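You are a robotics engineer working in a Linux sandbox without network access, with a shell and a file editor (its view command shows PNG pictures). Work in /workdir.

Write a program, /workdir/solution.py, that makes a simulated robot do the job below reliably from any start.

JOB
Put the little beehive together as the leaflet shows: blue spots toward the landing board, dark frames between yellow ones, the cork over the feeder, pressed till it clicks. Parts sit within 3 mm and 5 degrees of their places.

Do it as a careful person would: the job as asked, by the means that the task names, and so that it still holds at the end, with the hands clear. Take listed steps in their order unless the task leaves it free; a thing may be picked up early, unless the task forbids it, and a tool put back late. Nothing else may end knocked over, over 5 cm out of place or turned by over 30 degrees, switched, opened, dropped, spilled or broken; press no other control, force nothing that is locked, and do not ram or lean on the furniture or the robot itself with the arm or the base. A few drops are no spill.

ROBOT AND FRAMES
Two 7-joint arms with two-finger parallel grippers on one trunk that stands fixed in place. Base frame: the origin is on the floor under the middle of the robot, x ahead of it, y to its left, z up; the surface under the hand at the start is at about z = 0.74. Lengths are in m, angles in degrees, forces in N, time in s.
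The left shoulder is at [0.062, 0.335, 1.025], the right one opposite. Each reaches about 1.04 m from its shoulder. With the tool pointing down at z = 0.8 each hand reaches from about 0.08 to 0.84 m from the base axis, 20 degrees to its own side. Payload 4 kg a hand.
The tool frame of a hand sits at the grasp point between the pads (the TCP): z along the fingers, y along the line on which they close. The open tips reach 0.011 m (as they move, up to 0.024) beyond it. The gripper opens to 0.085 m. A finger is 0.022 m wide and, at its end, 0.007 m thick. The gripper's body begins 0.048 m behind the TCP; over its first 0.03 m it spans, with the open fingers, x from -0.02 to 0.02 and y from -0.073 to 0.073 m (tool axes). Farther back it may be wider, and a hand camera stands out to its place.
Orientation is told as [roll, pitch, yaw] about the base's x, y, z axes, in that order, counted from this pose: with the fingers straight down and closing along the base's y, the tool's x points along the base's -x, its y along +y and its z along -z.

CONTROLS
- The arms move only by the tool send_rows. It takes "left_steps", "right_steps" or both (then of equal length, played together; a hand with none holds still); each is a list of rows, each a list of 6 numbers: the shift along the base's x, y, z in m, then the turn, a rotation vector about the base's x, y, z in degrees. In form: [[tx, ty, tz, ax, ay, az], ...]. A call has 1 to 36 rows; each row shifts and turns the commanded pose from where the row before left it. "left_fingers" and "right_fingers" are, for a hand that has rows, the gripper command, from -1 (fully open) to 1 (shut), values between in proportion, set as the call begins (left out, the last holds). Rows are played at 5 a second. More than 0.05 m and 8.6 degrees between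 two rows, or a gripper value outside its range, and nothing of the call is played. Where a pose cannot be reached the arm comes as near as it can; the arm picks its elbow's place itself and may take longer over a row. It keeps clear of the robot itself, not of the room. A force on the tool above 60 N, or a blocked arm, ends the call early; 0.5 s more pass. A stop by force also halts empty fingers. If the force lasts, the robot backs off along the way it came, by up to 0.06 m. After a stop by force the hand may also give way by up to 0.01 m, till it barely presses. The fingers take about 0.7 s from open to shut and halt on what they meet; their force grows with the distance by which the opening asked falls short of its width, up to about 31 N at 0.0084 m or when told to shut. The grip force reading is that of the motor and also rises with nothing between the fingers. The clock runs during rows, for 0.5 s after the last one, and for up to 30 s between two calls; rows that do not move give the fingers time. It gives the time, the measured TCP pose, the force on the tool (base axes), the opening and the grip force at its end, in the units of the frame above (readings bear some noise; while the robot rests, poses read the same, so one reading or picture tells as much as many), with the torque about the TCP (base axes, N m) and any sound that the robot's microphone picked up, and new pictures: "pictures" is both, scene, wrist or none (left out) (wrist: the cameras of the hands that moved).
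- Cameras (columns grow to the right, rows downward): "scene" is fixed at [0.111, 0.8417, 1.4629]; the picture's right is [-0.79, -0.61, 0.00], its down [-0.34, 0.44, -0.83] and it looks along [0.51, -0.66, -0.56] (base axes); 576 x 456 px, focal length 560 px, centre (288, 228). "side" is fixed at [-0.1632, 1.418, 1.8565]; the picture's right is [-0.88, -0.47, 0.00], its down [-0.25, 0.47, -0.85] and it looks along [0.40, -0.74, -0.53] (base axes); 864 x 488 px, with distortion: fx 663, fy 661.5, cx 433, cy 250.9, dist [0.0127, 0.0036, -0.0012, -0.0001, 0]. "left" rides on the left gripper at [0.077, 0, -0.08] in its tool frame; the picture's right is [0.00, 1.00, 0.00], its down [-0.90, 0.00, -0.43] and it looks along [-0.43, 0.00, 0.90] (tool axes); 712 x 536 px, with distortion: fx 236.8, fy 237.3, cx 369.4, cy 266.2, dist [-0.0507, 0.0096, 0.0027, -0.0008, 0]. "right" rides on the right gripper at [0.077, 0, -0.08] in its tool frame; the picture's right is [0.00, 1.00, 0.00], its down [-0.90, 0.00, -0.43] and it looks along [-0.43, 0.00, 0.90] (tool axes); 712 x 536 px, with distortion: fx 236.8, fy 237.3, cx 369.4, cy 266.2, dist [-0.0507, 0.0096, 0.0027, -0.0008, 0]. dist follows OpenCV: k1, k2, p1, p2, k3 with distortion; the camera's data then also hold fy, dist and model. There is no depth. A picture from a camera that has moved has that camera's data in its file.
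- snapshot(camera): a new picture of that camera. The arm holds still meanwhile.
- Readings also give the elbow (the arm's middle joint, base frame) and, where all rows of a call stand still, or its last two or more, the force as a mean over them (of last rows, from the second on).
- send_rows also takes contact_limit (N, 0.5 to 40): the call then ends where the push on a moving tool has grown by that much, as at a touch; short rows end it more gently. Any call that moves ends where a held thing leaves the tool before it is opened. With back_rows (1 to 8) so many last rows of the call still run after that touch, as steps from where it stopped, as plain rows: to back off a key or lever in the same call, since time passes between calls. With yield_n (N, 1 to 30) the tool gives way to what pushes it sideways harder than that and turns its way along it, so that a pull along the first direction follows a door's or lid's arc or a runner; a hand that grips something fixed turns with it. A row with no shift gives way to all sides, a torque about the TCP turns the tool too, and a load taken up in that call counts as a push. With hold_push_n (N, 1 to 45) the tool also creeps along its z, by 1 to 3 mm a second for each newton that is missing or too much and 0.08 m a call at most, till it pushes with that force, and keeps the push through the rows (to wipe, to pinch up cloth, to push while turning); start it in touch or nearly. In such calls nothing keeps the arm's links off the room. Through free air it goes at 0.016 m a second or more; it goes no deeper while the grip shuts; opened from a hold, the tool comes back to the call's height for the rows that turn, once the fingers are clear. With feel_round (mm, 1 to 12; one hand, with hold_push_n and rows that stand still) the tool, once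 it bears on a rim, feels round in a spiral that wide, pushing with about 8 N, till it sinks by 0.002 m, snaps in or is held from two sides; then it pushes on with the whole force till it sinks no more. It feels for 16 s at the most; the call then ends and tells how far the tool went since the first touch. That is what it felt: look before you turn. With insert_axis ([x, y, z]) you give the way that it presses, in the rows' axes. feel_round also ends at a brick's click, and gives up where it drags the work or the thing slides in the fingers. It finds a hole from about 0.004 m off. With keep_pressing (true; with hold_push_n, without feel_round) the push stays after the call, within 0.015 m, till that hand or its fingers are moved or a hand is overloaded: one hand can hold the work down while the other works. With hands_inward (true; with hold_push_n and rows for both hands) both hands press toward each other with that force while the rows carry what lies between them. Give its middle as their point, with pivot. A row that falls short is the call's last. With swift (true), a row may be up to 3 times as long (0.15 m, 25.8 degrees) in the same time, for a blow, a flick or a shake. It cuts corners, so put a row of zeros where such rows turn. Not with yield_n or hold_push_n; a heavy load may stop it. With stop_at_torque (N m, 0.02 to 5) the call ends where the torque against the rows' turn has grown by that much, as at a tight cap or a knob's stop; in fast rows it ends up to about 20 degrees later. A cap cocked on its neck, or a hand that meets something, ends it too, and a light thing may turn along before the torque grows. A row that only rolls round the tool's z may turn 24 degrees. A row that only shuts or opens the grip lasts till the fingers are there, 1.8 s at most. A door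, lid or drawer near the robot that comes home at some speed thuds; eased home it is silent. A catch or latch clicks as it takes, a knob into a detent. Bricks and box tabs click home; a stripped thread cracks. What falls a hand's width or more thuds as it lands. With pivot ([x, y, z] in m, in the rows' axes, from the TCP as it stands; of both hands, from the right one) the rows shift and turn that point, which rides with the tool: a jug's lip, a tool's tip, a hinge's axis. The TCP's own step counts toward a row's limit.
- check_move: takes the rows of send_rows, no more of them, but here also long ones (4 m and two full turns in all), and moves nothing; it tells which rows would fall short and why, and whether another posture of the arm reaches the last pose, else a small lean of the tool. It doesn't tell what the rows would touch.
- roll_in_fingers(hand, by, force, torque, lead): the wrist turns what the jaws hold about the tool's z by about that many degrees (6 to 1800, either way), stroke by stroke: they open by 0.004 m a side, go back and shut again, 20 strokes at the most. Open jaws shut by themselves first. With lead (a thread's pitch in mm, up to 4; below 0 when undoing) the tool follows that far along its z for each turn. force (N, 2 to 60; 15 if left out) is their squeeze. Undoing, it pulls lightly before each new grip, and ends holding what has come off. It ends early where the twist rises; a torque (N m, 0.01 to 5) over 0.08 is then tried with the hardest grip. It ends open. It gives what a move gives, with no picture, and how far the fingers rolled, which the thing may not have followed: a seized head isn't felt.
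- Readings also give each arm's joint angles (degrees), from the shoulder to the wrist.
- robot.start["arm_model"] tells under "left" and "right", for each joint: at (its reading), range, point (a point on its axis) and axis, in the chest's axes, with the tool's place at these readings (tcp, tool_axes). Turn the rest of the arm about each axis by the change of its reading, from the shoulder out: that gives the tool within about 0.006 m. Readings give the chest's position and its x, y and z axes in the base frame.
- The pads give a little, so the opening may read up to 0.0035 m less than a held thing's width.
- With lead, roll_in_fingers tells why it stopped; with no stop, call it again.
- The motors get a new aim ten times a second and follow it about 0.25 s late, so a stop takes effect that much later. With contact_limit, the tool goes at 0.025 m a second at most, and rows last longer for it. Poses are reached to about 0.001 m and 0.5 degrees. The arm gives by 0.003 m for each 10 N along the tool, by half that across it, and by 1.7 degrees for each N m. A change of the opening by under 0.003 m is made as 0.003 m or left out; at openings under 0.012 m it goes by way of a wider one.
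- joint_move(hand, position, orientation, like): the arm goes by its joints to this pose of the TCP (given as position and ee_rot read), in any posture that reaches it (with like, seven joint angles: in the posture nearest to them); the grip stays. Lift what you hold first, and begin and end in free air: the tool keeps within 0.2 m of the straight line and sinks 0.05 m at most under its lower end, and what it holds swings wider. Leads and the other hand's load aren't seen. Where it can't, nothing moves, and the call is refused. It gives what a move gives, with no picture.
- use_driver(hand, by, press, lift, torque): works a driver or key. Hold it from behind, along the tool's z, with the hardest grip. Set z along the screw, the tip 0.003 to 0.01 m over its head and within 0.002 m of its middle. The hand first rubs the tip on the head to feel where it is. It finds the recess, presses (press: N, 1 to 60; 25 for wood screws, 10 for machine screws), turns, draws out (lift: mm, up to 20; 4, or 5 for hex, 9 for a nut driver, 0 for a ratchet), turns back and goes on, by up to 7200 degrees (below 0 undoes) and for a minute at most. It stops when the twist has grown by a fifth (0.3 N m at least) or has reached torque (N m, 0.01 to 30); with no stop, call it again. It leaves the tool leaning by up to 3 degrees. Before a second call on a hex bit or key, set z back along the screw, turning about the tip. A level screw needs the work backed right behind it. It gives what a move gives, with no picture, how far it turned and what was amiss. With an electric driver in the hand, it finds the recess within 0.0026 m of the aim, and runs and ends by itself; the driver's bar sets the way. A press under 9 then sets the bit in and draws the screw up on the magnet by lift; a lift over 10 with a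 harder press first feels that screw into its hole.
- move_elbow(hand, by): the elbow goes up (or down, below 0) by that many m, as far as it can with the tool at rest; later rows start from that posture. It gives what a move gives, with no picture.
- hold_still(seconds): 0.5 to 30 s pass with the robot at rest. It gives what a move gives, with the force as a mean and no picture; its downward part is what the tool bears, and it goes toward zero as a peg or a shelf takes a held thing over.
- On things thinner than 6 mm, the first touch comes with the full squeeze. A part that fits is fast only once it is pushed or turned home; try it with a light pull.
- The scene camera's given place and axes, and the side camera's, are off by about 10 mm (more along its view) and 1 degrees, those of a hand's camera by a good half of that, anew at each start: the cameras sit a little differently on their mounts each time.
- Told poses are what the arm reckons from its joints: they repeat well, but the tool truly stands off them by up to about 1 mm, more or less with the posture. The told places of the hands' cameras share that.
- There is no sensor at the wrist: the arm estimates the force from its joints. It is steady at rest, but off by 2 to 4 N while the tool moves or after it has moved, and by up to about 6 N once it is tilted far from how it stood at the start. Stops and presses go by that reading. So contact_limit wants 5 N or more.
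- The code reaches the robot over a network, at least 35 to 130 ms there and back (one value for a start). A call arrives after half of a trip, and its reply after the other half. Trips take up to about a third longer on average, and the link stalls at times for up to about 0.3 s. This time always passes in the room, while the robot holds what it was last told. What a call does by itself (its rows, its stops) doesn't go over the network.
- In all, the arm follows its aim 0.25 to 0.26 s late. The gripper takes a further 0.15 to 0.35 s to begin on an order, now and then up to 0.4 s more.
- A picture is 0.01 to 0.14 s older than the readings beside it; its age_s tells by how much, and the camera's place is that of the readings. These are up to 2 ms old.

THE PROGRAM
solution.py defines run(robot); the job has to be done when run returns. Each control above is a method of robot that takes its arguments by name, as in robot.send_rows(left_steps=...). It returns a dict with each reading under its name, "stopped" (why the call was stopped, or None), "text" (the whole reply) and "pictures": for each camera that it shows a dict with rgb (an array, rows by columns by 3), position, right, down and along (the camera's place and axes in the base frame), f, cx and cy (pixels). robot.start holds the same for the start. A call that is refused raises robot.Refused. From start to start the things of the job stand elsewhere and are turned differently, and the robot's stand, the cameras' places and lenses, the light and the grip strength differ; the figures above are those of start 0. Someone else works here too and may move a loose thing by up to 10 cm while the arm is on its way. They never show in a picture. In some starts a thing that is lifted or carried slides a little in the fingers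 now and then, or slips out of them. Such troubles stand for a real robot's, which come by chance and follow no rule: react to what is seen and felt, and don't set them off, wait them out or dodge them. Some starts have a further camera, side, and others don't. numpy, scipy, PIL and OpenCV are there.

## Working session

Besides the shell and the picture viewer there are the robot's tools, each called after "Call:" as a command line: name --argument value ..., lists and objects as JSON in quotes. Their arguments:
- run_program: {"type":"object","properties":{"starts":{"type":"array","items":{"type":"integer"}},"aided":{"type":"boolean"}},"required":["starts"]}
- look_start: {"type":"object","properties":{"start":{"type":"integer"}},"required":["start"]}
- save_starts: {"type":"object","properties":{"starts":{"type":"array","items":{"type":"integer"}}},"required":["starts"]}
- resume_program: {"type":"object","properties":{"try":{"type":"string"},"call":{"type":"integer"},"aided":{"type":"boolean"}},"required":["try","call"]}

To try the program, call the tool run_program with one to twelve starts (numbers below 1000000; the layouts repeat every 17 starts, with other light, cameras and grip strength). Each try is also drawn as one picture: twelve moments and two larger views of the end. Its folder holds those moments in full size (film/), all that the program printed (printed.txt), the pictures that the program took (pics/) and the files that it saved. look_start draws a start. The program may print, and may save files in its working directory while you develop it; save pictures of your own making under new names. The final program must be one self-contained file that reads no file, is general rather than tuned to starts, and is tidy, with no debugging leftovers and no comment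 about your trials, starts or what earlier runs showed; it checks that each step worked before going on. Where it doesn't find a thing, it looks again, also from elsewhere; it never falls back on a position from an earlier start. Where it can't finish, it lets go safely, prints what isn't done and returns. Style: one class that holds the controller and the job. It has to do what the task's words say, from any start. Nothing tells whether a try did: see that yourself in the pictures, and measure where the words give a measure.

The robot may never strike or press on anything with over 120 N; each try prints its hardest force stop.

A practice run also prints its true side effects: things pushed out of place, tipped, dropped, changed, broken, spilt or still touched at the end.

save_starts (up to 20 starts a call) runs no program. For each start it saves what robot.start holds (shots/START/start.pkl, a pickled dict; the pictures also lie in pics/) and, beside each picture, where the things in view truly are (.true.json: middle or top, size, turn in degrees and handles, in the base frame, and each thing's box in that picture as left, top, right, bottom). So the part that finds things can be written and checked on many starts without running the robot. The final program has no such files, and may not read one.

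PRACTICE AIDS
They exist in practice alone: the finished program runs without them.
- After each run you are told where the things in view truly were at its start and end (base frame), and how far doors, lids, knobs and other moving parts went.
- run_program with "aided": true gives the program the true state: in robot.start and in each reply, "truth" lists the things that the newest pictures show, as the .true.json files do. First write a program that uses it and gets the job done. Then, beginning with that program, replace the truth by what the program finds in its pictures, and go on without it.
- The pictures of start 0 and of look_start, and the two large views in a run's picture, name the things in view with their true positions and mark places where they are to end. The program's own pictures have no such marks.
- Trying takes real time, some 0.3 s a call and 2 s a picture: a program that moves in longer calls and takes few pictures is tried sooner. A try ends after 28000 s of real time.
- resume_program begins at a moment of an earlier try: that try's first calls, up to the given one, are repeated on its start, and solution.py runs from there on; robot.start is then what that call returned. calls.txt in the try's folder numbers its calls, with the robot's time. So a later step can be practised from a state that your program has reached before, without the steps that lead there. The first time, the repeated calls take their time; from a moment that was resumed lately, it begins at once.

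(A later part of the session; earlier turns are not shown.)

```bash
cd /workdir && cat src/b_vision.py
```

```text
def tints(rgb):
    """log(red / green), log(blue / green) and log(brightness) of each pixel."""
    red, green, blue = np.log(cv2.GaussianBlur(rgb.astype(np.float32), (0, 0), 0.7) + 4).transpose(2, 0, 1)
    return np.dstack([red - green, blue - green, green])


def shape_of(name):
    return SHAPES[name.rstrip(' 12')]


def nearest_turn(name, pose, other):
    """Of the poses in which a part looks the same, the one nearest to another."""
    turns = (0, 180) if name == 'body' else shape_of(name).turns
    return min((pose @ pose_of(yaw=turn) for turn in turns), key=lambda turned: apart(turned, other)[1])


def spread(*values):
    """Three lengths in mm and three angles in degrees, as m and radians."""
    return np.r_[np.array(values[:3]) * MM, np.radians(values[3:])]


def doubt_of(moves, slack, starts=1, askew=False):
    """How far a part may be off: the moves that are tried through, and what is left to the fit.

    starts: how many of the best moves are followed up.
    askew: whether it may lie any way up.
    """
    return Record(moves=spread(*moves), slack=spread(*slack), starts=starts, askew=askew)


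RESTING = doubt_of((7, 7, 0, 0, 0, 4), (5, 5, 0.3, 0.05, 0.05, 3), 3)
SOUGHT = doubt_of((13, 13, 0, 0, 0, 5), (5, 5, 0.3, 0.05, 0.05, 3))
UNSURE = doubt_of((14, 14, 8, 0, 0, 5), (8, 8, 6, 1.5, 1.5, 4))
SEATED = doubt_of((6, 6, 5, 0, 0, 3), (5, 5, 4, 1.5, 1.5, 3), 4)
TAKEN = doubt_of((1, 1, 2, 0, 0, 0), (1, 1, 2, 0.3, 0.3, 0.3))
SLID = doubt_of((0, 0, 10, 0, 0, 0), (0.3, 0.2, 3, 0.1, 0.1, 0.1), 4)
SWUNG = doubt_of((0, 0, 10, 0, 12, 0), (0.7, 0.2, 3, 0.2, 1.5, 0.2), 12)
FALLEN = doubt_of((0,) * 6, (5, 5, 5, 6, 6, 6), askew=True)

LOOSE_PARTS = ('floor', 'roof', 'slide', 'body', 'cover', 'cork')
INSERTS = ('feeder', 'excluder', 'honey frame 1', 'honey frame 2', 'brood frame 1', 'brood frame 2')
HIDING_PARTS = ('body', 'cover', 'roof')
RAIL_HEIGHT = 76 * MM
BLUE_SPOTS = np.array([(-105, 0, 48), (-72, 64, 48), (-72, -64, 48)]) * MM

# Views over each hand's half of the table: x, y outward from the middle, z, pitch and turn of the wrist.
SURVEY_VIEWS = ((0.48, 0.30, 1.00, -15, -100), (0.52, 0.12, 1.00, 20, -100), (0.54, 0.22, 1.05, 15, 0),
                (0.48, 0.12, 0.98, -15, 100), (0.52, 0.32, 1.00, 20, 100))
SURVEY_OFFSETS = ((0, 0, 0), (-0.05, 0, -0.03), (0, -0.05, -0.02), (0, 0.05, 0), (-0.03, 0, 0.02))

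# The leaflet: each part, what it goes on or into, its place there, and from where it comes in (mm).
STEPS = [Record(name=name, base=base, place=pose_of(*np.array(place) * MM), entry=np.array(entry) * MM)
         for name, base, place, entry in (
             ('slide', 'floor', (0, 0, 5), (0, -134, 2.5)),
             ('body', 'floor', (0, 0, 27), (0, 0, 14)),
             ('feeder', 'body', (72, 0, 74), (0, 0, 104)),
             ('excluder', 'body', (44.5, 0, 74), (0, 0, 104)),
             ('honey frame 1', 'body', (-74, 0, 74), (0, 0, 106)),
             ('honey frame 2', 'body', (22, 0, 74), (0, 0, 106)),
             ('brood frame 1', 'body', (-42, 0, 74), (0, 0, 106)),
             ('brood frame 2', 'body', (-10, 0, 74), (0, 0, 106)),
             ('cover', 'body', (0, 0, 97), (0, 0, 14)),
             ('cork', 'cover', (72, 0, 6.3), (0, 0, 18)),
             ('roof', 'cover', (0, 0, -2), (0, 0, 42)))]
# Where a lost part is looked for: how far from where it was last, and in which direction.
SEARCH_SPOTS = [(0, 0), *product((0.15,), range(0, 360, 60)), *product((0.33,), range(0, 360, 40))]
LEANS = (0, -14, 14, -27, 27, -40, 40)
BERTH = 12 * MM
HOVER = 35 * MM
PLAY = 7 * MM
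MOST_TROUBLES = 8
# Where a part that catches on its way down is tried next.
SIDESTEPS = [pose_of(x * MM, y * MM) for x, y in (
    (0, 1.2), (0, -1.2), (1.5, 0), (-1.5, 0), (0, 2.4), (0, -2.4), (2, 1.5), (-2, -1.5), (2, -1.5), (-2, 1.5),
    (0, 3.6), (0, -3.6), (3.5, 0), (-3.5, 0))]


@cache
def grips_of(name):
    """The ways to hold an upright part, each with the hand's pose in the part's frame."""
    model, grips = shape_of(name), []
    for (x, y, tip, yaw, width, opening, cost), flip, lean in product(model.holds, (0, 180), LEANS):
        at = pose_of(x * MM, y * MM, (tip + 11 * abs(np.sin(np.radians(lean)))) * MM, 0, lean, yaw + flip)
        at = backed(at, tip_depth(width * MM))
        if not inside(carry(at, hand_shell(width * MM + PLAY)), model.boxes, 0.5 * MM).any():
            grips.append(Record(at=at, width=width * MM, opening=opening * MM, cost=cost + (lean / 22) ** 2))
    return grips


def spare_grips(name, pose):
    """The ways to hold a part that lies askew: across any of its blocks, from any side that is up."""
    model, grips = shape_of(name), []
    skin = shell(model.boxes, 2.5 * MM)
    for box, across, angle in product(model.boxes, range(3), range(0, 360, 15)):
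        width = np.ptp(box[across])
        frame = pose_of(*box.mean(1)) @ (pose_of(yaw=90), np.eye(4), pose_of(roll=90))[across] @ pose_of(pitch=angle)
        if not 3 * MM < width < FULL_OPENING - 6 * MM or tilt(pose @ frame) > 62:
            continue
        x, y, z = carry(inverse(frame), skin).T
        touched = inside(skin, box[None], 1e-6)[:, 0] & (y > width / 2 - 1e-6)
        for along in np.linspace(x[touched].min(), x[touched].max(), 9)[1:-1]:
            between_pads = abs(x - along) < 11 * MM
            for tip in z[touched & between_pads].max() - np.array([8, 10, 12, 14, 20, 27]) * MM:
                covered = between_pads & (z > tip - MM)
                area = (touched & covered & (z > tip)).sum()
                at = frame @ pose_of(along, 0, tip + tip_depth(width))
                if (area >= 8 and abs(y[covered]).max() < width / 2 + MM
                        and not inside(carry(inverse(at), skin[::3]), hand_boxes(width + 4 * MM)[:-3], 0.5 * MM).any()):
                    cost = 25 / area + np.linalg.norm(at[:3, 3] - model.middle) / 0.05
                    grips += [Record(at=at @ pose_of(yaw=flip), width=width, cost=cost,
                                     opening=min(width + 16 * MM, FULL_OPENING)) for flip in (0, 180)]
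    return grips


class Trouble(Exception):
    """A step went wrong. If a part is named, it is no longer known how that lies."""

    def __init__(self, message, part=None):
        super().__init__(message)
        self.part = part


class HiveBuilder:
    """The controller and the job."""

    def __init__(self, robot):
        self.robot = robot
        self.reading = robot.start
        self.table = TABLE_HEIGHT
        self.bare_table = np.ones(MAP_SIZE, bool)
        self.poses = {}
        self.hive = ['floor']
        self.load = None
        self.strays = []
        self.random = np.random.default_rng(0)
        self.heard = ''
        self.rack_places = []
        self.aims = {hand: self.hand_pose(hand) for hand in HANDS}
        self.mounts, self.table_tints = {}, {}
        for hand in HANDS:
            lens = robot.start['pictures'][hand]
            eye = pose_of(*lens['position'])
            eye[:3, :3] = Rotation.from_matrix(np.array([lens['right'], lens['down'], lens['along']]).T).as_matrix()
            self.mounts[hand] = inverse(self.hand_pose(hand)) @ eye
            self.table_tints[hand] = self.table_tint(self.picture_from(hand, lens))

    # Pictures

    def picture_from(self, hand, lens):
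        at = self.hand_pose(hand)
        return Record(hand=hand, at=at, eye=at @ self.mounts[hand], gap=self.gap(hand), lens=lens, colours={},
                      image=cv2.GaussianBlur(lens['rgb'].astype(np.float32), (0, 0), 0.6), tints=tints(lens['rgb']))

    def photograph(self, hand):
        return self.picture_from(hand, self.robot.snapshot(camera=hand)['pictures'][hand])

    def in_view(self, picture, points, poses):
        """Which points are in the picture, with neither the gripper nor one of the given parts in front?"""
        seen = project(picture, points)[1]
        screens = [(picture.at, hand_boxes(picture.gap)[:-3] + [-2 * MM, 2 * MM])]
        for pose, boxes in screens + [(pose, shape_of(name).boxes) for name, pose in poses.items()]:
            back = inverse(pose)
            seen[seen] = ~hidden(carry(back, points[seen]), carry(back, picture.eye[:3, 3]), boxes)
        return seen

    def table_tint(self, picture):
        """The commonest colour on the table in front of the robot."""
        points = grid(np.arange(0.35, 0.85, 0.005), np.arange(-0.4, 0.5, 0.005), [self.table])
        pixels = project(picture, points[self.in_view(picture, points, {})])[0]
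        found = sample(picture.tints, pixels[None])[0]
        found = found[(found[:, 2] > np.percentile(found[:, 2], 25)) & (found[:, 0] < 0.1)]
        tries = found[::max(1, len(found) // 300)]
        alike = (abs(found[None] - tries[:, None]) < [0.03, 0.04, 0.25]).all(-1)
        return np.median(found[alike[alike.sum(1).argmax()]], axis=0)

    def likeness(self, picture, colour):
        """From 0 to 1, how well each pixel fits a colour."""
        if colour not in picture.colours:
            middle, tolerance = COLOURS[colour]
            off = (((picture.tints - self.table_tints[picture.hand] - middle) / tolerance) ** 2).sum(-1)
            picture.colours[colour] = (1 / (1 + (off / 1.6) ** 3)).astype(np.float32)
        return picture.colours[colour]

    def colour_match(self, picture, name, pose):
        model = shape_of(name)
        points = carry(pose, model.spots)
        seen = self.in_view(picture, points, {**self.poses, name: pose})
        if not seen.any():
            return 0.0
        pixels = np.round(project(picture, points[seen])[0]).astype(int)
        fits = [self.likeness(picture, colour)[v, u] for colour, (u, v) in zip(model.colours[seen], pixels)]
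        return np.average(fits, weights=model.weights[seen])

    def colour_guesses(self, picture, name, around, radii):
        """The likeliest upright poses of a part in a region, by the colours of its top faces."""
        model, cell = shape_of(name), 3.5 * MM
        yaws = np.arange(0, 360 // len(model.turns), 5)
        spots = np.r_[model.spots, model.rim]
        colours = [*model.colours] + [model.colours[0]] * len(model.rim)
        weights = np.r_[model.weights, [-0.4 / len(model.rim)] * len(model.rim)].astype(np.float32)
        border = int(np.hypot(*spots[:, :2].T).max() / cell) + 2
        xs, ys = (middle + cell * np.arange(-int(radius / cell) - border, int(radius / cell) + border + 1)
                  for middle, radius in zip(around, radii))
        covered = np.zeros(picture.image.shape[:2], np.uint8)
        for box in hand_boxes(picture.gap)[:-3]:
            pixels, within = project(picture, carry(picture.at, shell(box[None], 0.01)))
            if within.any():
                cv2.fillConvexPoly(covered, cv2.convexHull(pixels[within].astype(np.int32)), 1)
        layers = {}
        for height, colour in set(zip(spots[:, 2], colours)):
            pixels, within = project(picture, grid(xs, ys, [around[2] + height]))
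            layer = sample(np.where(covered, np.float32(0.3), self.likeness(picture, colour)),
                           pixels.reshape(len(xs), len(ys), 2))
            layers[height, colour] = np.where(within.reshape(layer.shape), layer, np.float32(0.3))
        rows, columns = len(xs) - 2 * border, len(ys) - 2 * border
        scores = np.zeros((len(yaws), rows, columns), np.float32)
        for score, yaw in zip(scores, yaws):
            corners = np.round(carry(pose_of(yaw=yaw), spots)[:, :2] / cell).astype(int) + border
            for (i, j), height, colour, weight in zip(corners, spots[:, 2], colours, weights):
                score += weight * layers[height, colour][i:i + rows, j:j + columns]
        guesses = []
        while len(guesses) < 4 and scores.max() > 0.3:
            k, i, j = np.unravel_index(scores.argmax(), scores.shape)
            guesses.append(pose_of(xs[i + border], ys[j + border], around[2], yaw=yaws[k]))
            similar = abs(wrapped((yaws - yaws[k]) * len(model.turns))) <= 15 * len(model.turns)
            scores[similar, max(i - 3, 0):i + 4, max(j - 3, 0):j + 4] = 0
        return guesses

    # Edges

    def edge_profiles(self, picture, name, pose, pivot, doubt, reach):
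        """The picture's contrast across those edges of a part that can be seen, up to reach pixels to each side."""
        edges = shape_of(name).all_edges if doubt.askew else shape_of(name).edges
        points = carry(pose, edges.points)
        seen = self.in_view(picture, points, {**self.poses, name: pose})
        if seen.sum() < 8:
            return None
        points = points[seen]
        pixels = project(picture, points)[0]
        slopes = np.stack([project(picture, points + step)[0] - pixels for step in np.eye(3) * 1e-4], -1) / 1e-4
        along = np.einsum('nij,nj->ni', slopes, edges.tangents[seen] @ pose[:3, :3].T)
        along /= np.linalg.norm(along, axis=1, keepdims=True)
        across = np.c_[along[:, 1], -along[:, 0]]
        slopes = np.einsum('ni,nij->nj', across, slopes)
        levers = np.c_[slopes @ pivot[:3, :3], np.cross(points - pivot[:3, 3], slopes) @ pivot[:3, :3]]
        offsets = np.arange(-2 * reach - 3, 2 * reach + 4) / 2
        line = pixels[:, None] + offsets[:, None] * across[:, None]
        strip = sum(sample(picture.image, line + side * along[:, None]) for side in (-1.5, -0.5, 0.5, 1.5)) / 4
        contrast = np.linalg.norm(strip[:, 2:] - strip[:, :-2], axis=2) / np.exp(self.table_tints[picture.hand][2])
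        peaks = (contrast[:, 1:-1] >= contrast[:, :-2]) & (contrast[:, 1:-1] > contrast[:, 2:])
        return Record(seen=seen, lengthwise=edges.lengthwise[seen], pixels=pixels, levers=levers, contrast=contrast,
                      offsets=offsets[2:-2], strength=peaks * np.clip(contrast[:, 1:-1] / 0.15 - 0.15, 0, 1))

    def vote(self, picture, name, pose, pivot, doubt):
        """The steps, within a doubt, after which most edges of a part meet edges of the picture."""
        probe = self.edge_profiles(picture, name, pose, pivot, doubt, 1)
        if probe is None:
            return []
        effect = probe.levers * doubt.moves
        sizes = np.percentile(abs(effect), 75, axis=0)
        counts = np.minimum(np.ceil(sizes / 1.2), 9).astype(int)
        tries = grid(*(np.arange(-count, count + 1) / max(count, 1) for count in counts))
        reach = int(min(abs(effect).sum(1).max(), 60)) + 1
        strength = self.edge_profiles(picture, name, pose, pivot, doubt, reach).strength
        blur = max(1.2, 1.1 * (sizes / np.maximum(counts, 1)).max())
        support = cv2.GaussianBlur(strength, (2 * int(3 * blur) + 1, 1), blur) * np.sqrt(2 * np.pi) * blur
        thinned = np.arange(0, len(effect), 1 + len(effect) // 200)
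        shifts = (tries @ effect[thinned].T).astype(np.float32)
        columns = np.clip((2 * (shifts + reach) + 1.5).astype(int), 0, support.shape[1] - 1)
        scores = np.minimum(support, 1)[thinned, columns].mean(1) - 0.01 * (tries ** 2).sum(1)
        steps = []
        for _ in range(doubt.starts):
            steps.append(tries[scores.argmax()] * doubt.moves)
            scores[((shifts - shifts[scores.argmax()]) ** 2).mean(1) < blur ** 2] = -1
        return steps

    def edge_matches(self, picture, name, pose, pivot, doubt, reach):
        """The nearest edge of the picture for each edge point: how far off it is, and whether there is one."""
        edges = self.edge_profiles(picture, name, pose, pivot, doubt, reach)
        if edges is not None:
            score = edges.strength * np.exp(-(edges.offsets / reach) ** 2)
            best = score.argmax(1)
            before, peak, after = (edges.contrast[np.arange(len(score)), best + k] for k in range(3))
            edges.errors = edges.offsets[best] + 0.25 * (before - after) / np.minimum(before - 2 * peak + after, -1e-6)
            edges.found = score.max(1) > 0.02
        return edges

    def refine(self, pictures, name, start, pivot, doubt):
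        """Fit a part's edges to the nearest ones of some pictures, and grade from 0 to 1 how well they meet."""
        total, pose = np.zeros(6), start
        for reach in (3, 2, 2):
            views = [self.edge_matches(picture, name, pose, pivot, doubt, reach) for picture in pictures]
            if not any(views):
                return Record(pose=start, grade=0.0, seen=0.0, met=0.0)
            seen, lengthwise, found, errors, levers = (np.concatenate([getattr(view, key) for view in views if view])
                                                       for key in ('seen', 'lengthwise', 'found', 'errors', 'levers'))
            step = np.zeros(6)
            for _ in range(4):
                weights = found / (1 + ((errors - levers @ step) / (0.25 * reach)) ** 2)
                knowledge = levers.T @ (levers * weights[:, None]) + np.diag(doubt.slack ** -2)
                step = np.linalg.solve(knowledge, levers.T @ (weights * errors) - total / doubt.slack ** 2)
            total += step
            pose = nudged(start, pivot, total)
        met = found & (abs(errors - levers @ step) < np.maximum(0.8, 0.5 * MM * np.linalg.norm(levers[:, :3], axis=1)))
        weakest = min(met[group].mean() if group.sum() >= 3 else 0 for group in (lengthwise, ~lengthwise))
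        return Record(pose=pose, grade=(weakest + met.mean()) / 2, seen=seen.mean(), met=met.mean(),
                      covariance=inverse(knowledge))

    def measure(self, picture, name, guess, doubt, pivot=None):
        """The best fit of a part near a guess. The doubt is told in the frame of the pivot, or else of the part."""
        pivot = guess if pivot is None else pivot
        steps = [np.zeros(6)] + self.vote(picture, name, guess, pivot, doubt)
        fits = [self.refine([picture], name, nudged(guess, pivot, step), pivot, doubt) for step in steps]
        return max(fits, key=lambda fit: fit.grade - np.dot(apart(fit.pose, guess), (0.01 / MM, 0.015)) / 2)

    def compare(self, pictures, name, doubt):
        """The fit of a part, near where it is thought to be, that suits all the pictures best."""
        starts = [self.poses[name]] + [self.measure(picture, name, self.poses[name], doubt).pose for picture in pictures]
        return max((self.refine(pictures, name, start, start, doubt) for start in starts), key=lambda fit: fit.grade)

    def search(self, picture, name, around, radii, doubt):
        """Measurements of a part at its likeliest places in a region, the best first."""
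        fits = [self.measure(picture, name, guess, doubt) for guess in self.colour_guesses(picture, name, around, radii)]
        for fit in fits:
            fit.grade *= min(1, self.colour_match(picture, name, fit.pose) / 0.6)
        twins = [pose for other, pose in self.poses.items() if other != name and shape_of(other) is shape_of(name)]
        found = []
        for fit in sorted(fits, key=lambda fit: -fit.grade * fit.seen ** 0.3):
            if fit.grade > 0.6 and fit.seen > 0.35 and all(apart(fit.pose, twin)[0] > 0.02 for twin in twins):
                found.append(fit)
                twins.append(fit.pose)
        return found

    # The survey

    def survey_pictures(self, hand, offset):
        """Take pictures of a hand's half of the table from several sides."""
        side = 1 if hand == 'left' else -1
        pictures = []
        for x, y, z, pitch, twist in SURVEY_VIEWS:
            heading = np.degrees(np.arctan2(side * y - SHOULDERS[hand][1], x - SHOULDERS[hand][0]))
            self.go(hand, shifted(pose_of(x, side * y, z, 0, pitch, heading + 180 + twist), offset), FULL_OPENING)
            pictures.append(self.photograph(hand))
        return pictures

    def agree(self, name, fits, height):
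        """Set a part's pose to that of its measurements which the others bear out best, if any do."""
        def support(fit):
            offs = [apart(fit.pose, nearest_turn(name, other.pose, fit.pose)) for other in fits]
            return [(other.grade - 0.6) * other.seen / (1 + distance / (4 * MM) + angle / 3)
                    for other, (distance, angle) in zip(fits, offs) if distance < 0.03 and angle < 8]

        fits = [fit for fit in fits if fit.grade > 0.6 and fit.seen > 0.35]
        best = max(fits, key=lambda fit: sum(support(fit)), default=None)
        if best and len(support(best)) >= 2:
            self.poses[name] = level(best.pose, height)

    def find(self, pictures, names, around, radii, doubt):
        for name in names:
            if name not in self.poses:
                fits = [fit for picture in pictures for fit in self.search(picture, name, around, radii, doubt)[:2]]
                self.agree(name, fits, around[2])

    def calibrate(self, pictures):
        """Find how the cameras truly sit on the hands, from parts seen from several sides."""
        names = [name for name in self.poses if name != 'cork' and name not in INSERTS]
        sightings = []
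        for picture in pictures:
            for number, name in enumerate(names):
                fit = self.measure(picture, name, self.poses[name], UNSURE)
                if fit.grade > 0.7 and fit.seen > 0.4:
                    covariance = fit.covariance + np.diag(spread(0.3, 0.3, 0.3, 0.08, 0.08, 0.08) ** 2)
                    sightings.append((picture, number, inverse(picture.eye) @ fit.pose,
                                      inverse(np.linalg.cholesky(covariance))))

        def unpack(values):
            mounts = {hand: self.mounts[hand] @ nudge(values[6 * k:6 * k + 6]) for k, hand in enumerate(HANDS)}
            steps = values[13:].reshape(-1, 3)
            return mounts, [self.poses[name] @ nudge([x, y, values[12], 0, 0, turn])
                            for name, (x, y, turn) in zip(names, steps)]

        def misfit(values):
            mounts, poses = unpack(values)
            errors = [weight @ step_of(inverse(poses[number]) @ picture.at @ mounts[picture.hand] @ seen)
                      for picture, number, seen, weight in sightings]
            table_error = (self.table + values[12] - TABLE_HEIGHT) / (0.3 * MM)
            return np.r_[np.ravel(errors), values[:12] / np.tile(spread(10, 10, 10, 1, 1, 1), 2), table_error]

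        values = least_squares(misfit, np.zeros(13 + 3 * len(names)), loss='soft_l1', x_scale=MM).x
        values = least_squares(misfit, values, loss='cauchy', f_scale=1.5, x_scale=MM).x
        self.mounts, poses = unpack(values)
        self.poses.update(zip(names, poses))
        self.table += values[12]
        for picture in pictures:
            picture.eye = picture.at @ self.mounts[picture.hand]

    def blue_end(self, picture, pose):
        """Above 0 where a picture shows the body's blue spots at the front of this pose, below 0 at its back."""
        evidence = 0
        for sign, turned in ((1, pose), (-1, pose @ pose_of(yaw=180))):
            points = carry(turned, BLUE_SPOTS)
            seen = self.in_view(picture, points, {**self.poses, 'body': turned})
            pixels = project(picture, points)[0]
            tall = np.linalg.norm(project(picture, points + [0, 0, 0.012])[0] - pixels, axis=1) > 2.5
            found = sample(picture.tints, pixels[None])[0] - self.table_tints[picture.hand]
            evidence += sign * np.clip(3 * (found[:, 1] - found[:, 0]), -1, 1)[seen & tall].sum()
        return evidence

    def map_table(self, pictures):
        """Mark where the bare table top was seen, or a part stands on it."""
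        points = grid(*(corner + MAP_CELL * np.arange(size) for corner, size in zip(MAP_CORNER, MAP_SIZE)), [self.table])
        votes = np.zeros(MAP_SIZE)
        for picture in pictures:
            pixels, within = project(picture, points)
            alike = sample(self.likeness(picture, 'table'), pixels.reshape(*MAP_SIZE, 2))
            votes += within.reshape(MAP_SIZE) & (alike > 0.6)
        known = ((votes >= 2) | (self.part_heights(self.poses) > 0)).astype(np.uint8)
        for operation, size in ((cv2.MORPH_OPEN, 3), (cv2.MORPH_CLOSE, 21)):
            known = cv2.morphologyEx(known, operation, np.ones((size, size), np.uint8))
        patches = cv2.connectedComponents(known)[1]
        self.bare_table = patches == patches[cells(self.poses['floor'][:3, 3])]

    def study(self, pictures):
        """Find the parts and calibrate the cameras. Returns the names of what is missing."""
        middle, radii = np.array([0.58, 0.05, self.table]), (0.34, 0.7)
        self.find(pictures, LOOSE_PARTS[:-1], middle, radii, UNSURE)
        if 'floor' not in self.poses:
            return ['floor']
        self.calibrate(pictures)
        self.calibrate(pictures)
        middle[2] = self.table
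        self.find(pictures, ['feeder'], middle + [0, 0, RAIL_HEIGHT], radii, SOUGHT)
        if 'feeder' in self.poses:
            self.find(pictures, INSERTS, self.poses['feeder'][:3, 3], (0.22, 0.22), SOUGHT)
        if 'rack' not in self.poses and all(name in self.poses for name in INSERTS):
            rack = self.poses['feeder'] @ pose_of(z=-RAIL_HEIGHT)
            rack[:2, 3] = np.mean([self.poses[name][:2, 3] for name in INSERTS], axis=0)
            self.rack_places = [self.poses[name] for name in INSERTS]
            self.agree('rack', [self.measure(picture, 'rack', rack, RESTING) for picture in pictures], self.table)
        self.find(pictures, LOOSE_PARTS, middle, radii, SOUGHT)
        if 'body' in self.poses:
            evidence = sum(self.blue_end(picture, self.poses['body']) for picture in pictures)
            self.poses['body'] = self.poses['body'] @ pose_of(yaw=180 * (evidence < 0))
            if abs(evidence) < 1.5:
                del self.poses['body']
        self.map_table(pictures)
        return [name for name in ('rack',) + LOOSE_PARTS + INSERTS if name not in self.poses]

    def survey(self):
        for hand in HANDS:
            self.park(hand, afresh=True)
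        for offset in SURVEY_OFFSETS:
            missing = self.study(self.survey_pictures('right', offset) + self.survey_pictures('left', offset))
            if not missing:
                return
        raise Trouble('not found: ' + ', '.join(missing))
```

```bash
cd /workdir && cat src/c_move.py src/d_look.py src/e_handle.py
```

```text
    # Moving

    def hand_pose(self, hand):
        return pose_of(*self.reading[hand + '_position'], *self.reading[hand + '_ee_rot'])

    def gap(self, hand):
        return self.reading[hand + '_finger_gap']

    def send(self, hand, rows, gap=None, aim=None, **options):
        """Play rows that lead to an aim, if it is known. Returns why they were stopped, if they were."""
        if gap is not None:
            options[hand + '_fingers'] = float(np.clip(1 - 2 * gap / FULL_OPENING, -1, 1))
        for first in range(0, len(rows), 36):
            self.reading = self.robot.send_rows(**{hand + '_steps': rows[first:first + 36]}, **options)
            self.heard += str(self.reading.get('heard', ''))
            if self.reading['stopped']:
                break
        # The arm scatters about its aim, so the aim is drawn only part of the way to where the hand is.
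        at = self.hand_pose(hand)
        exact = aim is not None and not self.reading['stopped'] and apart(aim, at)[0] < 4 * MM
        self.aims[hand] = aim @ nudge(0.2 * step_of(inverse(aim) @ at)) if exact else at
        if self.load and self.load.hand == hand:
            self.poses[self.load.name] = at @ self.load.grip
            if self.gap(hand) < self.load.width - 4 * MM or 'held thing left' in (self.reading['stopped'] or ''):
                name, self.load = self.load.name, None
                raise Trouble(f'the {name} left the fingers', name)
        return self.reading['stopped']

    def fingers(self, hand, gap):
        self.send(hand, [STILL] * 3, gap, self.aims[hand])

    def follow(self, hand, poses, gap=None, **options):
        poses = [self.aims[hand], *poses]
        rows = [[*map(float, after[:3, 3] - before[:3, 3]),
                 *map(float, Rotation.from_matrix(after[:3, :3] @ before[:3, :3].T).as_rotvec(degrees=True))]
                for before, after in zip(poses, poses[1:])]
        return self.send(hand, rows + [STILL], gap, poses[-1], **options)

    def line_to(self, hand, goal, stride):
        start, end = numbers_of(self.hand_pose(hand)), numbers_of(goal)
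        end[5] = start[5] + wrapped(end[5] - start[5])
        return between(start, end, stride)

    def move(self, hand, goal, stride=0.025):
        """A straight move through free air."""
        stopped = self.follow(hand, self.line_to(hand, goal, stride))
        if stopped:
            raise Trouble(stopped)

    def feel(self, hand, goal, force=8, stride=2 * MM):
        """A slow, straight move that ends at a touch."""
        for _ in range(4):
            before = self.hand_pose(hand)
            way = (goal - before)[:3, 3]
            shares = np.linspace(1, 0, int(np.linalg.norm(way) / stride) + 2)[1:]
            self.follow(hand, [shifted(goal, -way * share) for share in shares], contact_limit=force)
            if apart(before, self.hand_pose(hand))[0] < 1.5 * MM or apart(goal, self.hand_pose(hand))[0] < 4.5 * MM:
                return

    def part_heights(self, names, margin=0.0):
        """A map of how high these parts stand above the table, each grown sideways by a margin."""
        heights = np.zeros(MAP_SIZE, np.float32)
        growth = np.outer([1, 1, 0], [-margin, margin])
        corners = [carry(self.poses[name], grid(*box + growth)) for name in names for box in shape_of(name).boxes]
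        for box in sorted(corners, key=lambda box: box[:, 2].max()):
            cv2.fillConvexPoly(heights, cv2.convexHull(np.int32(cells(box)[::-1]).T.copy()), box[:, 2].max() - self.table)
        return heights

    def ground(self, without=(), margin=0.0):
        """A map of the height of all obstacles. Beyond what was seen as table, a steep bank is assumed."""
        bank = cv2.distanceTransform((~self.bare_table).astype(np.uint8), cv2.DIST_L2, 3) * MAP_CELL
        bank[:cells(np.array([0.55, 0]))[0]] = 0
        heights = self.part_heights([name for name in self.poses if name not in without], margin)
        return self.table + np.maximum(heights, np.minimum(1.8 * bank, 0.28))

    @staticmethod
    def clear(poses, points, ground):
        for pose in poses:
            placed = carry(pose, points)
            if (placed[:, 2] < ground[cells(placed)]).any():
                return False
        return True

    def bulk(self, hand, gap):
        """Points all over a hand and what it holds, in the hand's frame."""
        points = shell(hand_boxes(gap), 12 * MM)
        if self.load and self.load.hand == hand:
            points = np.r_[points, carry(self.load.grip, shape_of(self.load.name).shell)]
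        return points

    def route(self, hand, goal, gap):
        """Waypoints to a pose: up, across and down, if need be by way of a place where the wrist turns with ease."""
        start, end = numbers_of(self.hand_pose(hand)), numbers_of(goal)
        ground = self.ground([self.load.name] if self.load else [], BERTH) + BERTH
        points = self.bulk(hand, max(gap, self.gap(hand)))
        outward = (start[:2] + end[:2]) / 2 - SHOULDERS[hand][:2]
        middle = SHOULDERS[hand][:2] + 0.47 * outward / np.linalg.norm(outward)

        def above(numbers, height):
            while height > numbers[2] and not np.isfinite(strain(hand, pose_of(*numbers[:2], height, *numbers[3:]))[0]):
                height -= 0.01
            return np.r_[numbers[:2], max(height, numbers[2]), numbers[3:]]

        ways = []
        for turn in (end[5] - start[5] + extra for extra in (-360, 0, 360)):
            if abs(turn) < 330:
                last = np.r_[end[:5], start[5] + turn]
                ways.append((abs(turn) / 1000, [start, start, last, last]))
                for height in np.arange(min(start[2], end[2]) + 0.02, 1.14, 0.02):
                    up, down = above(start, height), above(last, height)
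                    cost = abs(turn) / 1000 + max(height - start[2], 0) + max(height - end[2], 0) + 0.01
                    ways.append((cost, [start, up, down, last]))
                    ways.append((cost + 0.3, [start, up, np.r_[middle, height, start[3:]],
                                              np.r_[middle, height, last[3:]], down, last]))
        for _, way in sorted(ways, key=lambda entry: entry[0]):
            across = [pose for one, other in zip(way[1:-2], way[2:-1]) for pose in between(one, other, 0.02)]
            strains = strain(hand, across)
            out_of_reach = np.isinf(strains) & np.logical_or.accumulate(np.isfinite(strains))
            if np.isfinite(strains[-1]) and not out_of_reach.any() and self.clear(across, points, ground):
                return way
        return None

    def travel(self, hand, goal, gap=None):
        """Bring a hand, with what it holds, to a pose over the obstacles."""
        way = self.route(hand, goal, gap or 0)
        if way is None:
            raise Trouble(f'no way for the {hand} hand')
        stride = 0.025 if self.load else 0.042
        poses = [pose for one, other in zip(way, way[1:]) if (one != other).any() for pose in between(one, other, stride)]
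        stopped = self.follow(hand, poses, gap)
        if stopped:
            raise Trouble(stopped)

    def go(self, hand, goal, gap=None):
        """Travel, after the other hand has made way."""
        self.park(HANDS[hand == 'left'])
        self.travel(hand, goal, gap)

    def park(self, hand, afresh=False):
        """Put a hand out of the way at its own side; afresh, with the arm's posture set anew."""
        side = 1 if hand == 'left' else -1
        home = pose_of(0.36, side * 0.56, 1.1, yaw=180 + side * 37)
        if afresh:
            numbers = numbers_of(home).tolist()
            self.reading = self.robot.joint_move(hand=hand, position=numbers[:3], orientation=numbers[3:],
                                                 like=posture(hand, home)[0].tolist())
            self.aims[hand] = self.hand_pose(hand)
        elif apart(self.hand_pose(hand), home)[0] > 0.02:
            self.travel(hand, home)

    # Keeping track

    def relocate(self, name, pose):
        """Note a part's new pose. The parts of the hive move as one."""
        change = pose @ inverse(self.poses[name])
        for other in self.hive if name in self.hive else [name]:
            self.poses[other] = change @ self.poses[other]

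    def sight(self, picture, name):
        """A resting part's measurement: where it was, or else where it may have been pushed to."""
        pose = self.poses[name]
        fit = self.measure(picture, name, pose, RESTING)
        if fit.grade < 0.86 and fit.seen > 0.25:
            for other in self.search(picture, name, pose[:3, 3], (0.12, 0.12), SOUGHT)[:1]:
                if other.grade > max(0.72, fit.grade + 0.13):
                    fit = other
        fit.pose = nearest_turn(name, level(fit.pose, pose[2, 3]), pose)
        return fit

    def measure_load(self, picture):
        """Note how far the held part has slid in the fingers, from how it looked when it was taken."""
        load, pivot = self.load, level(picture.at, picture.at[2, 3])
        looked = picture.at @ load.semblance
        fit = self.measure(picture, load.name, looked, SWUNG if load.name == 'slide' else SLID, pivot)
        slide = fit.pose @ inverse(looked)
        _, _, rise, _, swing, _ = step_of(inverse(pivot) @ slide @ pivot)
        slid = fit.grade > 0.5 and (rise < -2 * MM or abs(swing) > np.radians(1.5))
        self.poses[load.name] = (slide if slid else np.eye(4)) @ picture.at @ load.taken
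        load.grip = inverse(picture.at) @ self.poses[load.name]

    def anchor(self):
        """The part of the hive that shows best."""
        return [name for name in self.hive if name in ('floor', *HIDING_PARTS)][-1]

    def keep_track(self, picture, but=None):
        """Note the parts that a picture shows to have been moved."""
        skipped = {but, self.load and self.load.name, *self.strays, *self.hive}
        for name in [name for name in LOOSE_PARTS if name not in skipped] + [self.anchor()] * (but not in self.hive):
            fit = self.sight(picture, name)
            if fit.grade > 0.8 and fit.seen > 0.5 and apart(fit.pose, self.poses[name])[0] > 8 * MM:
                self.relocate(name, fit.pose)

    def measure_base(self, pictures, name):
        """Measure a resting part in several pictures. Tells whether it was seen well."""
        fit = self.compare(pictures, name, RESTING)
        seen_well = fit.grade > 0.7 and fit.seen > 0.3
        if seen_well:
            self.relocate(name, level(fit.pose, self.poses[name][2, 3]))
        return seen_well

    def look(self, hand, name):
        """Take a picture and measure the held thing and the named part in it. Tells whether the part was seen well."""
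        picture = self.photograph(hand)
        if self.load:
            self.measure_load(picture)
        self.keep_track(picture, name)
        fit = self.sight(picture, name)
        confirmed = fit.grade > 0.85 and fit.seen > 0.2 and apart(fit.pose, self.poses[name])[0] < 3 * MM
        if fit.grade > 0.65 and fit.seen > 0.35:
            self.relocate(name, fit.pose)
            return True
        return confirmed

    def would_see(self, hand, at, gap, points):
        """Which points a hand's camera would see from a pose."""
        view = Record(at=at, eye=at @ self.mounts[hand], gap=gap, lens=self.robot.start['pictures'][hand])
        return self.in_view(view, points, {**self.poses, **({self.load.name: at @ self.load.grip} if self.load else {})})

    def share_seen(self, hand, name, at, gap):
        """From 0 to 1, how much of a part's lengthwise and crosswise edges a hand would see from a pose."""
        edges = shape_of(name).edges
        seen = self.would_see(hand, at, gap, carry(self.poses[name], edges.points))
        return (seen.mean() + min(seen[edges.lengthwise].mean(), seen[~edges.lengthwise].mean())) / 2

    def vantages(self, hand, names, near, gap):
        """Poses of a hand, turned like the given one, from which some parts are seen well: the best, then others."""
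        ground, bulk = self.ground([self.load.name] if self.load else [], BERTH) + BERTH, self.bulk(hand, gap)
        points = carry(self.poses[names[0]], shape_of(names[0]).edges.points)
        poses = [shifted(near, offset) for offset in grid(*[np.linspace(-0.24, 0.24, 11)] * 2, (0, 0.04, 0.08, 0.13, 0.19))]
        rated = []
        for at, effort in zip(poses, strain(hand, poses)):
            if np.isfinite(effort) and self.clear([at], bulk, ground):
                shares = np.array([self.share_seen(hand, name, at, gap) for name in names])
                distance = np.linalg.norm(points - (at @ self.mounts[hand])[:3, 3], axis=1).mean()
                worth = (5 * shares + 14 * np.minimum(shares, 0.55)).sum()
                rated.append((distance / 0.12 + apart(at, near)[0] / 0.15 + 0.2 * effort - worth, at))
        chosen = []
        for _, at in sorted(rated, key=lambda entry: entry[0]):
            if all(apart(at, other)[0] > 0.07 for other in chosen):
                chosen.append(at)
        return chosen[:3]

    def observe(self, hand, name, near, gap=None):
        """Measure a part from a pose of the hand if that has a good view, and else from places near it."""
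        def places():
            if self.share_seen(hand, name, near, gap or self.gap(hand)) > 0.5:
                yield near
            yield from self.vantages(hand, [name], near, gap or self.gap(hand))

        for at in places():
            self.go(hand, at, gap)
            if self.look(hand, name):
                return
        raise Trouble(f'the {name} is not where it was', name)

    # Choosing how to handle a part

    def passage(self, name, pose, entry=(0, 0, 0)):
        """A part's poses from a place out into the free air."""
        entry = shifted(pose, pose[:3, :3] @ entry)
        points = carry(entry, shape_of(name).shell)
        rise = (self.ground([name], BERTH)[cells(points)] - points[:, 2]).max() + BERTH
        return np.array([pose, entry, raised(entry, max(rise, 0) + 2 * MM)])

    def way_out(self, name):
        """The passage by which a part is taken: up, but first out from under other things."""
        pose, reach = self.poses[name], 0.15 if name == 'slide' else 0.03 if name in INSERTS else 0
        ground = self.table + self.part_heights(set(self.poses) - {name}, -2 * MM) - 6 * MM
        for distance, bearing in product(np.arange(0, reach, 3 * MM), np.arange(0, 360, 22.5)):
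            direction = (level(pose, 0) @ pose_of(yaw=bearing))[:3, 0]
            if self.clear([shifted(pose, distance * direction)], shape_of(name).shell, ground):
                return self.passage(name, pose, (distance + 6 * MM * (distance > 0)) * direction @ pose[:3, :3])
        return self.passage(name, pose)

    @staticmethod
    def strains(grips, passages):
        """For each passage, hand and grip: the worst strain on the arm."""
        poses = passages[:, :, None] @ np.array([grip.at for grip in grips])
        return np.stack([strain(hand, poses).reshape(poses.shape[:3]).max(1) for hand in HANDS], 1)

    def costs(self, name, grips, passage, taking):
        """For each hand and grip: the cost of taking or leaving a part by a passage; infinite if it can't be done."""
        tight, roomy = self.ground([name], -1.5 * MM), self.ground([name], 5 * MM)
        costs = self.strains(grips, passage[None])[0]
        for k in np.flatnonzero(np.isfinite(costs).any(0)):
            poses = [*passage @ grips[k].at, backed(passage[0] @ grips[k].at, HOVER)]
            bulk = hand_shell(grips[k].opening if taking else grips[k].width + PLAY)
            costs[:, k] += np.inf if not self.clear(poses, bulk, tight) else 0 if self.clear(poses, bulk, roomy) else 2
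        return costs

    def plan(self, name, start, end):
        """The cheapest hand and grip for taking a part from one passage to another."""
        grips, turns = grips_of(name), [pose_of(yaw=turn) for turn in shape_of(name).turns]
        costs = np.array([self.costs(name, grips, end @ turn, False) + apart(start[0], end[0] @ turn)[1] / 200
                          for turn in turns])
        costs = costs + self.costs(name, grips, start, True) + [grip.cost for grip in grips]
        _, hand, grip = np.unravel_index(costs.argmin(), costs.shape)
        return Record(cost=costs.min(), hand=HANDS[hand], grip=grips[grip])

    def rack_vacancies(self, name):
        taken = [pose[:3, 3] for other, pose in self.poses.items() if other != name and other != 'rack']
        return [place for place in self.rack_places if np.linalg.norm(taken - place[:3, 3], axis=1).min() > 0.035]

    def free_places(self, name, margin, reserved=False):
        """Poses on the table at which a part would stand clear of the others."""
        room = self.distances(~self.bare_table | (self.part_heights(set(self.poses) - {name}) > 0) | reserved)
        middles, places = grid(np.arange(0.3, 0.8, 0.02), np.arange(-0.6, 0.75, 0.02)), []
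        for yaw in range(0, 360 // len(shape_of(name).turns), 15):
            footprint = carry(pose_of(yaw=yaw), self.footprint(name))[:, :2]
            margins = room[cells(middles[:, None] + footprint)].min(1)
            places += [pose_of(x, y, self.table, yaw=yaw) for x, y in middles[margins > margin]]
        return places

    @staticmethod
    def footprint(name):
        flat = shape_of(name).boxes * [[1], [1], [0]]
        return np.concatenate([grid(*(np.linspace(low, high, int((high - low) / 0.02) + 2) for low, high in box[:2]), [0])
                               for box in flat])

    def stopover(self, name, end, reserved=False):
        """The best free place for a part on its way to a passage, with the cost of both moves."""
        start, grips = self.way_out(name), grips_of(name)
        places = (self.rack_vacancies(name) if name in INSERTS
                  else self.free_places(name, 0.045 if name == 'cork' else 0.025, reserved))
        if not places:
            return Record(cost=np.inf)
        there = self.strains(grips, np.array([[place, raised(place, 0.08)] for place in places]))
        there += [grip.cost for grip in grips]
        ends = self.strains(grips, np.array([end @ pose_of(yaw=turn) for turn in shape_of(name).turns])).min(0)
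        ways = np.array([apart(place, start[0])[0] / 0.2 for place in places])
        rough = (there + self.strains(grips, start[None])).min((1, 2)) + (there + ends).min((1, 2)) + ways
        options = []
        for k in np.argsort(rough)[:6]:
            passage = self.passage(name, places[k])
            cost = self.plan(name, start, passage).cost + self.plan(name, passage, end).cost + ways[k]
            options.append(Record(cost=cost, place=places[k]))
        return min(options, key=lambda option: option.cost)

    # Taking and leaving

    def aim_for(self, name, end):
        """Bring the open fingers over a part, for a grip that also serves at the end of its way."""
        for _ in range(3):
            expected = self.poses[name]
            plan = self.plan(name, self.way_out(name), end)
            if np.isinf(plan.cost):
                raise Trouble(f'there is no grip for the {name}', name)
            hand, grip = plan.hand, plan.grip
            self.observe(hand, name, backed(expected @ grip.at, HOVER), grip.opening)
            hover = backed(self.poses[name] @ grip.at, HOVER)
            if apart(expected, self.poses[name])[0] < 0.012 and apart(self.hand_pose(hand), hover)[0] > 0.012:
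                self.go(hand, hover)
                self.look(hand, name)
            if apart(expected, self.poses[name])[0] < 0.012:
                return hand, grip
        raise Trouble(f'the {name} does not stay put', name)

    def reach_for(self, name, hand, grip):
        """Bring the open fingers down onto a part."""
        goal = self.poses[name] @ grip.at
        self.move(hand, backed(goal, HOVER - 0.01), 0.012)
        self.feel(hand, goal)
        if apart(self.hand_pose(hand), goal)[0] > 3 * MM:
            self.move(hand, backed(goal, HOVER))
            raise Trouble(f'the fingers met something at the {name}', name)

    def lift(self, name, hand, grip):
        """Grip a part from where the hand hovers, and draw it out into the free air."""
        self.reach_for(name, hand, grip)
        self.fingers(hand, 0)
        if abs(self.gap(hand) - grip.width) > 4 * MM or self.gap(hand) < 2 * MM:
            self.fingers(hand, grip.opening)
            self.move(hand, backed(self.hand_pose(hand), HOVER))
            raise Trouble(f'the fingers missed the {name}', name)
        picture, taken = self.photograph(hand), inverse(grip.at)
        semblance = inverse(picture.at) @ self.measure(picture, name, picture.at @ taken, TAKEN, picture.at).pose
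        self.load = Record(name=name, hand=hand, width=self.gap(hand), taken=taken, grip=taken, semblance=semblance)
        start, freed, above = self.way_out(name) @ grip.at
        if apart(start, freed)[0] > MM:
            self.move(hand, freed, 0.005)
        self.move(hand, above, 0.012)

    def take(self, name, end):
        self.lift(name, *self.aim_for(name, end))

    def holding_at(self, pose):
        """The hand's pose that puts the held part at a pose."""
        return pose @ inverse(self.load.grip)

    def held_grip(self):
        return Record(at=inverse(self.load.grip), width=round(self.load.width, 3))

    def easiest(self, passage):
        """Of the turns that leave the held part looking the same, the best for a passage."""
        name, hand = self.load.name, self.load.hand

        def cost(turn):
            swing = apart(self.hand_pose(hand), self.holding_at(passage[0] @ turn))[1]
            return min(self.costs(name, [self.held_grip()], passage @ turn, False)[HANDS.index(hand), 0], 99) + swing / 200

        return min((pose_of(yaw=turn) for turn in shape_of(name).turns), key=cost)

    def lower(self, place):
        """Lower the held part, stepping aside where it catches. Returns how far above a place it comes to rest."""
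        hand, aim, lowest = self.load.hand, place, np.inf
        while True:
            self.feel(hand, self.holding_at(raised(aim, -3 * MM)), 5, 1.25 * MM)
            high = self.poses[self.load.name][2, 3] - place[2, 3]
            if high < lowest - 4 * MM:
                lowest, trials = high, [aim @ sidestep for sidestep in SIDESTEPS]
            if high < 2.8 * MM or not trials:
                return high
            aim = trials.pop(0)
            self.move(hand, self.holding_at(raised(aim, high + 2.5 * MM)))

    def release(self, place):
        load, self.load = self.load, None
        self.poses[load.name] = place
        self.fingers(load.hand, load.width + PLAY)
        self.move(load.hand, backed(self.hand_pose(load.hand), HOVER), 0.012)

    def put_down(self, place):
        """Leave the held part at a free place: in the rack, or on the table."""
        name, hand = self.load.name, self.load.hand
        self.go(hand, self.holding_at(self.passage(name, place)[2]))
        self.look(hand, 'rack')
        above = self.holding_at(self.passage(name, place)[2])
        if apart(above, self.hand_pose(hand))[0] > 2 * MM:
            self.move(hand, above, 0.012)
        if any(apart(place, slot)[0] < MM for slot in self.rack_places):
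            high = self.lower(place)
        else:
            self.feel(hand, self.holding_at(raised(place, -6 * MM)), 5, 1.5 * MM)
            high = self.poses[name][2, 3] - place[2, 3]
        if high > 12 * MM:
            self.move(hand, above, 0.012)
            raise Trouble(f'the place for the {name} is not free')
        self.release(place)

    def set_aside(self, name, place):
        self.take(name, self.passage(name, place))
        self.put_down(place @ self.easiest(self.passage(name, place)))
```

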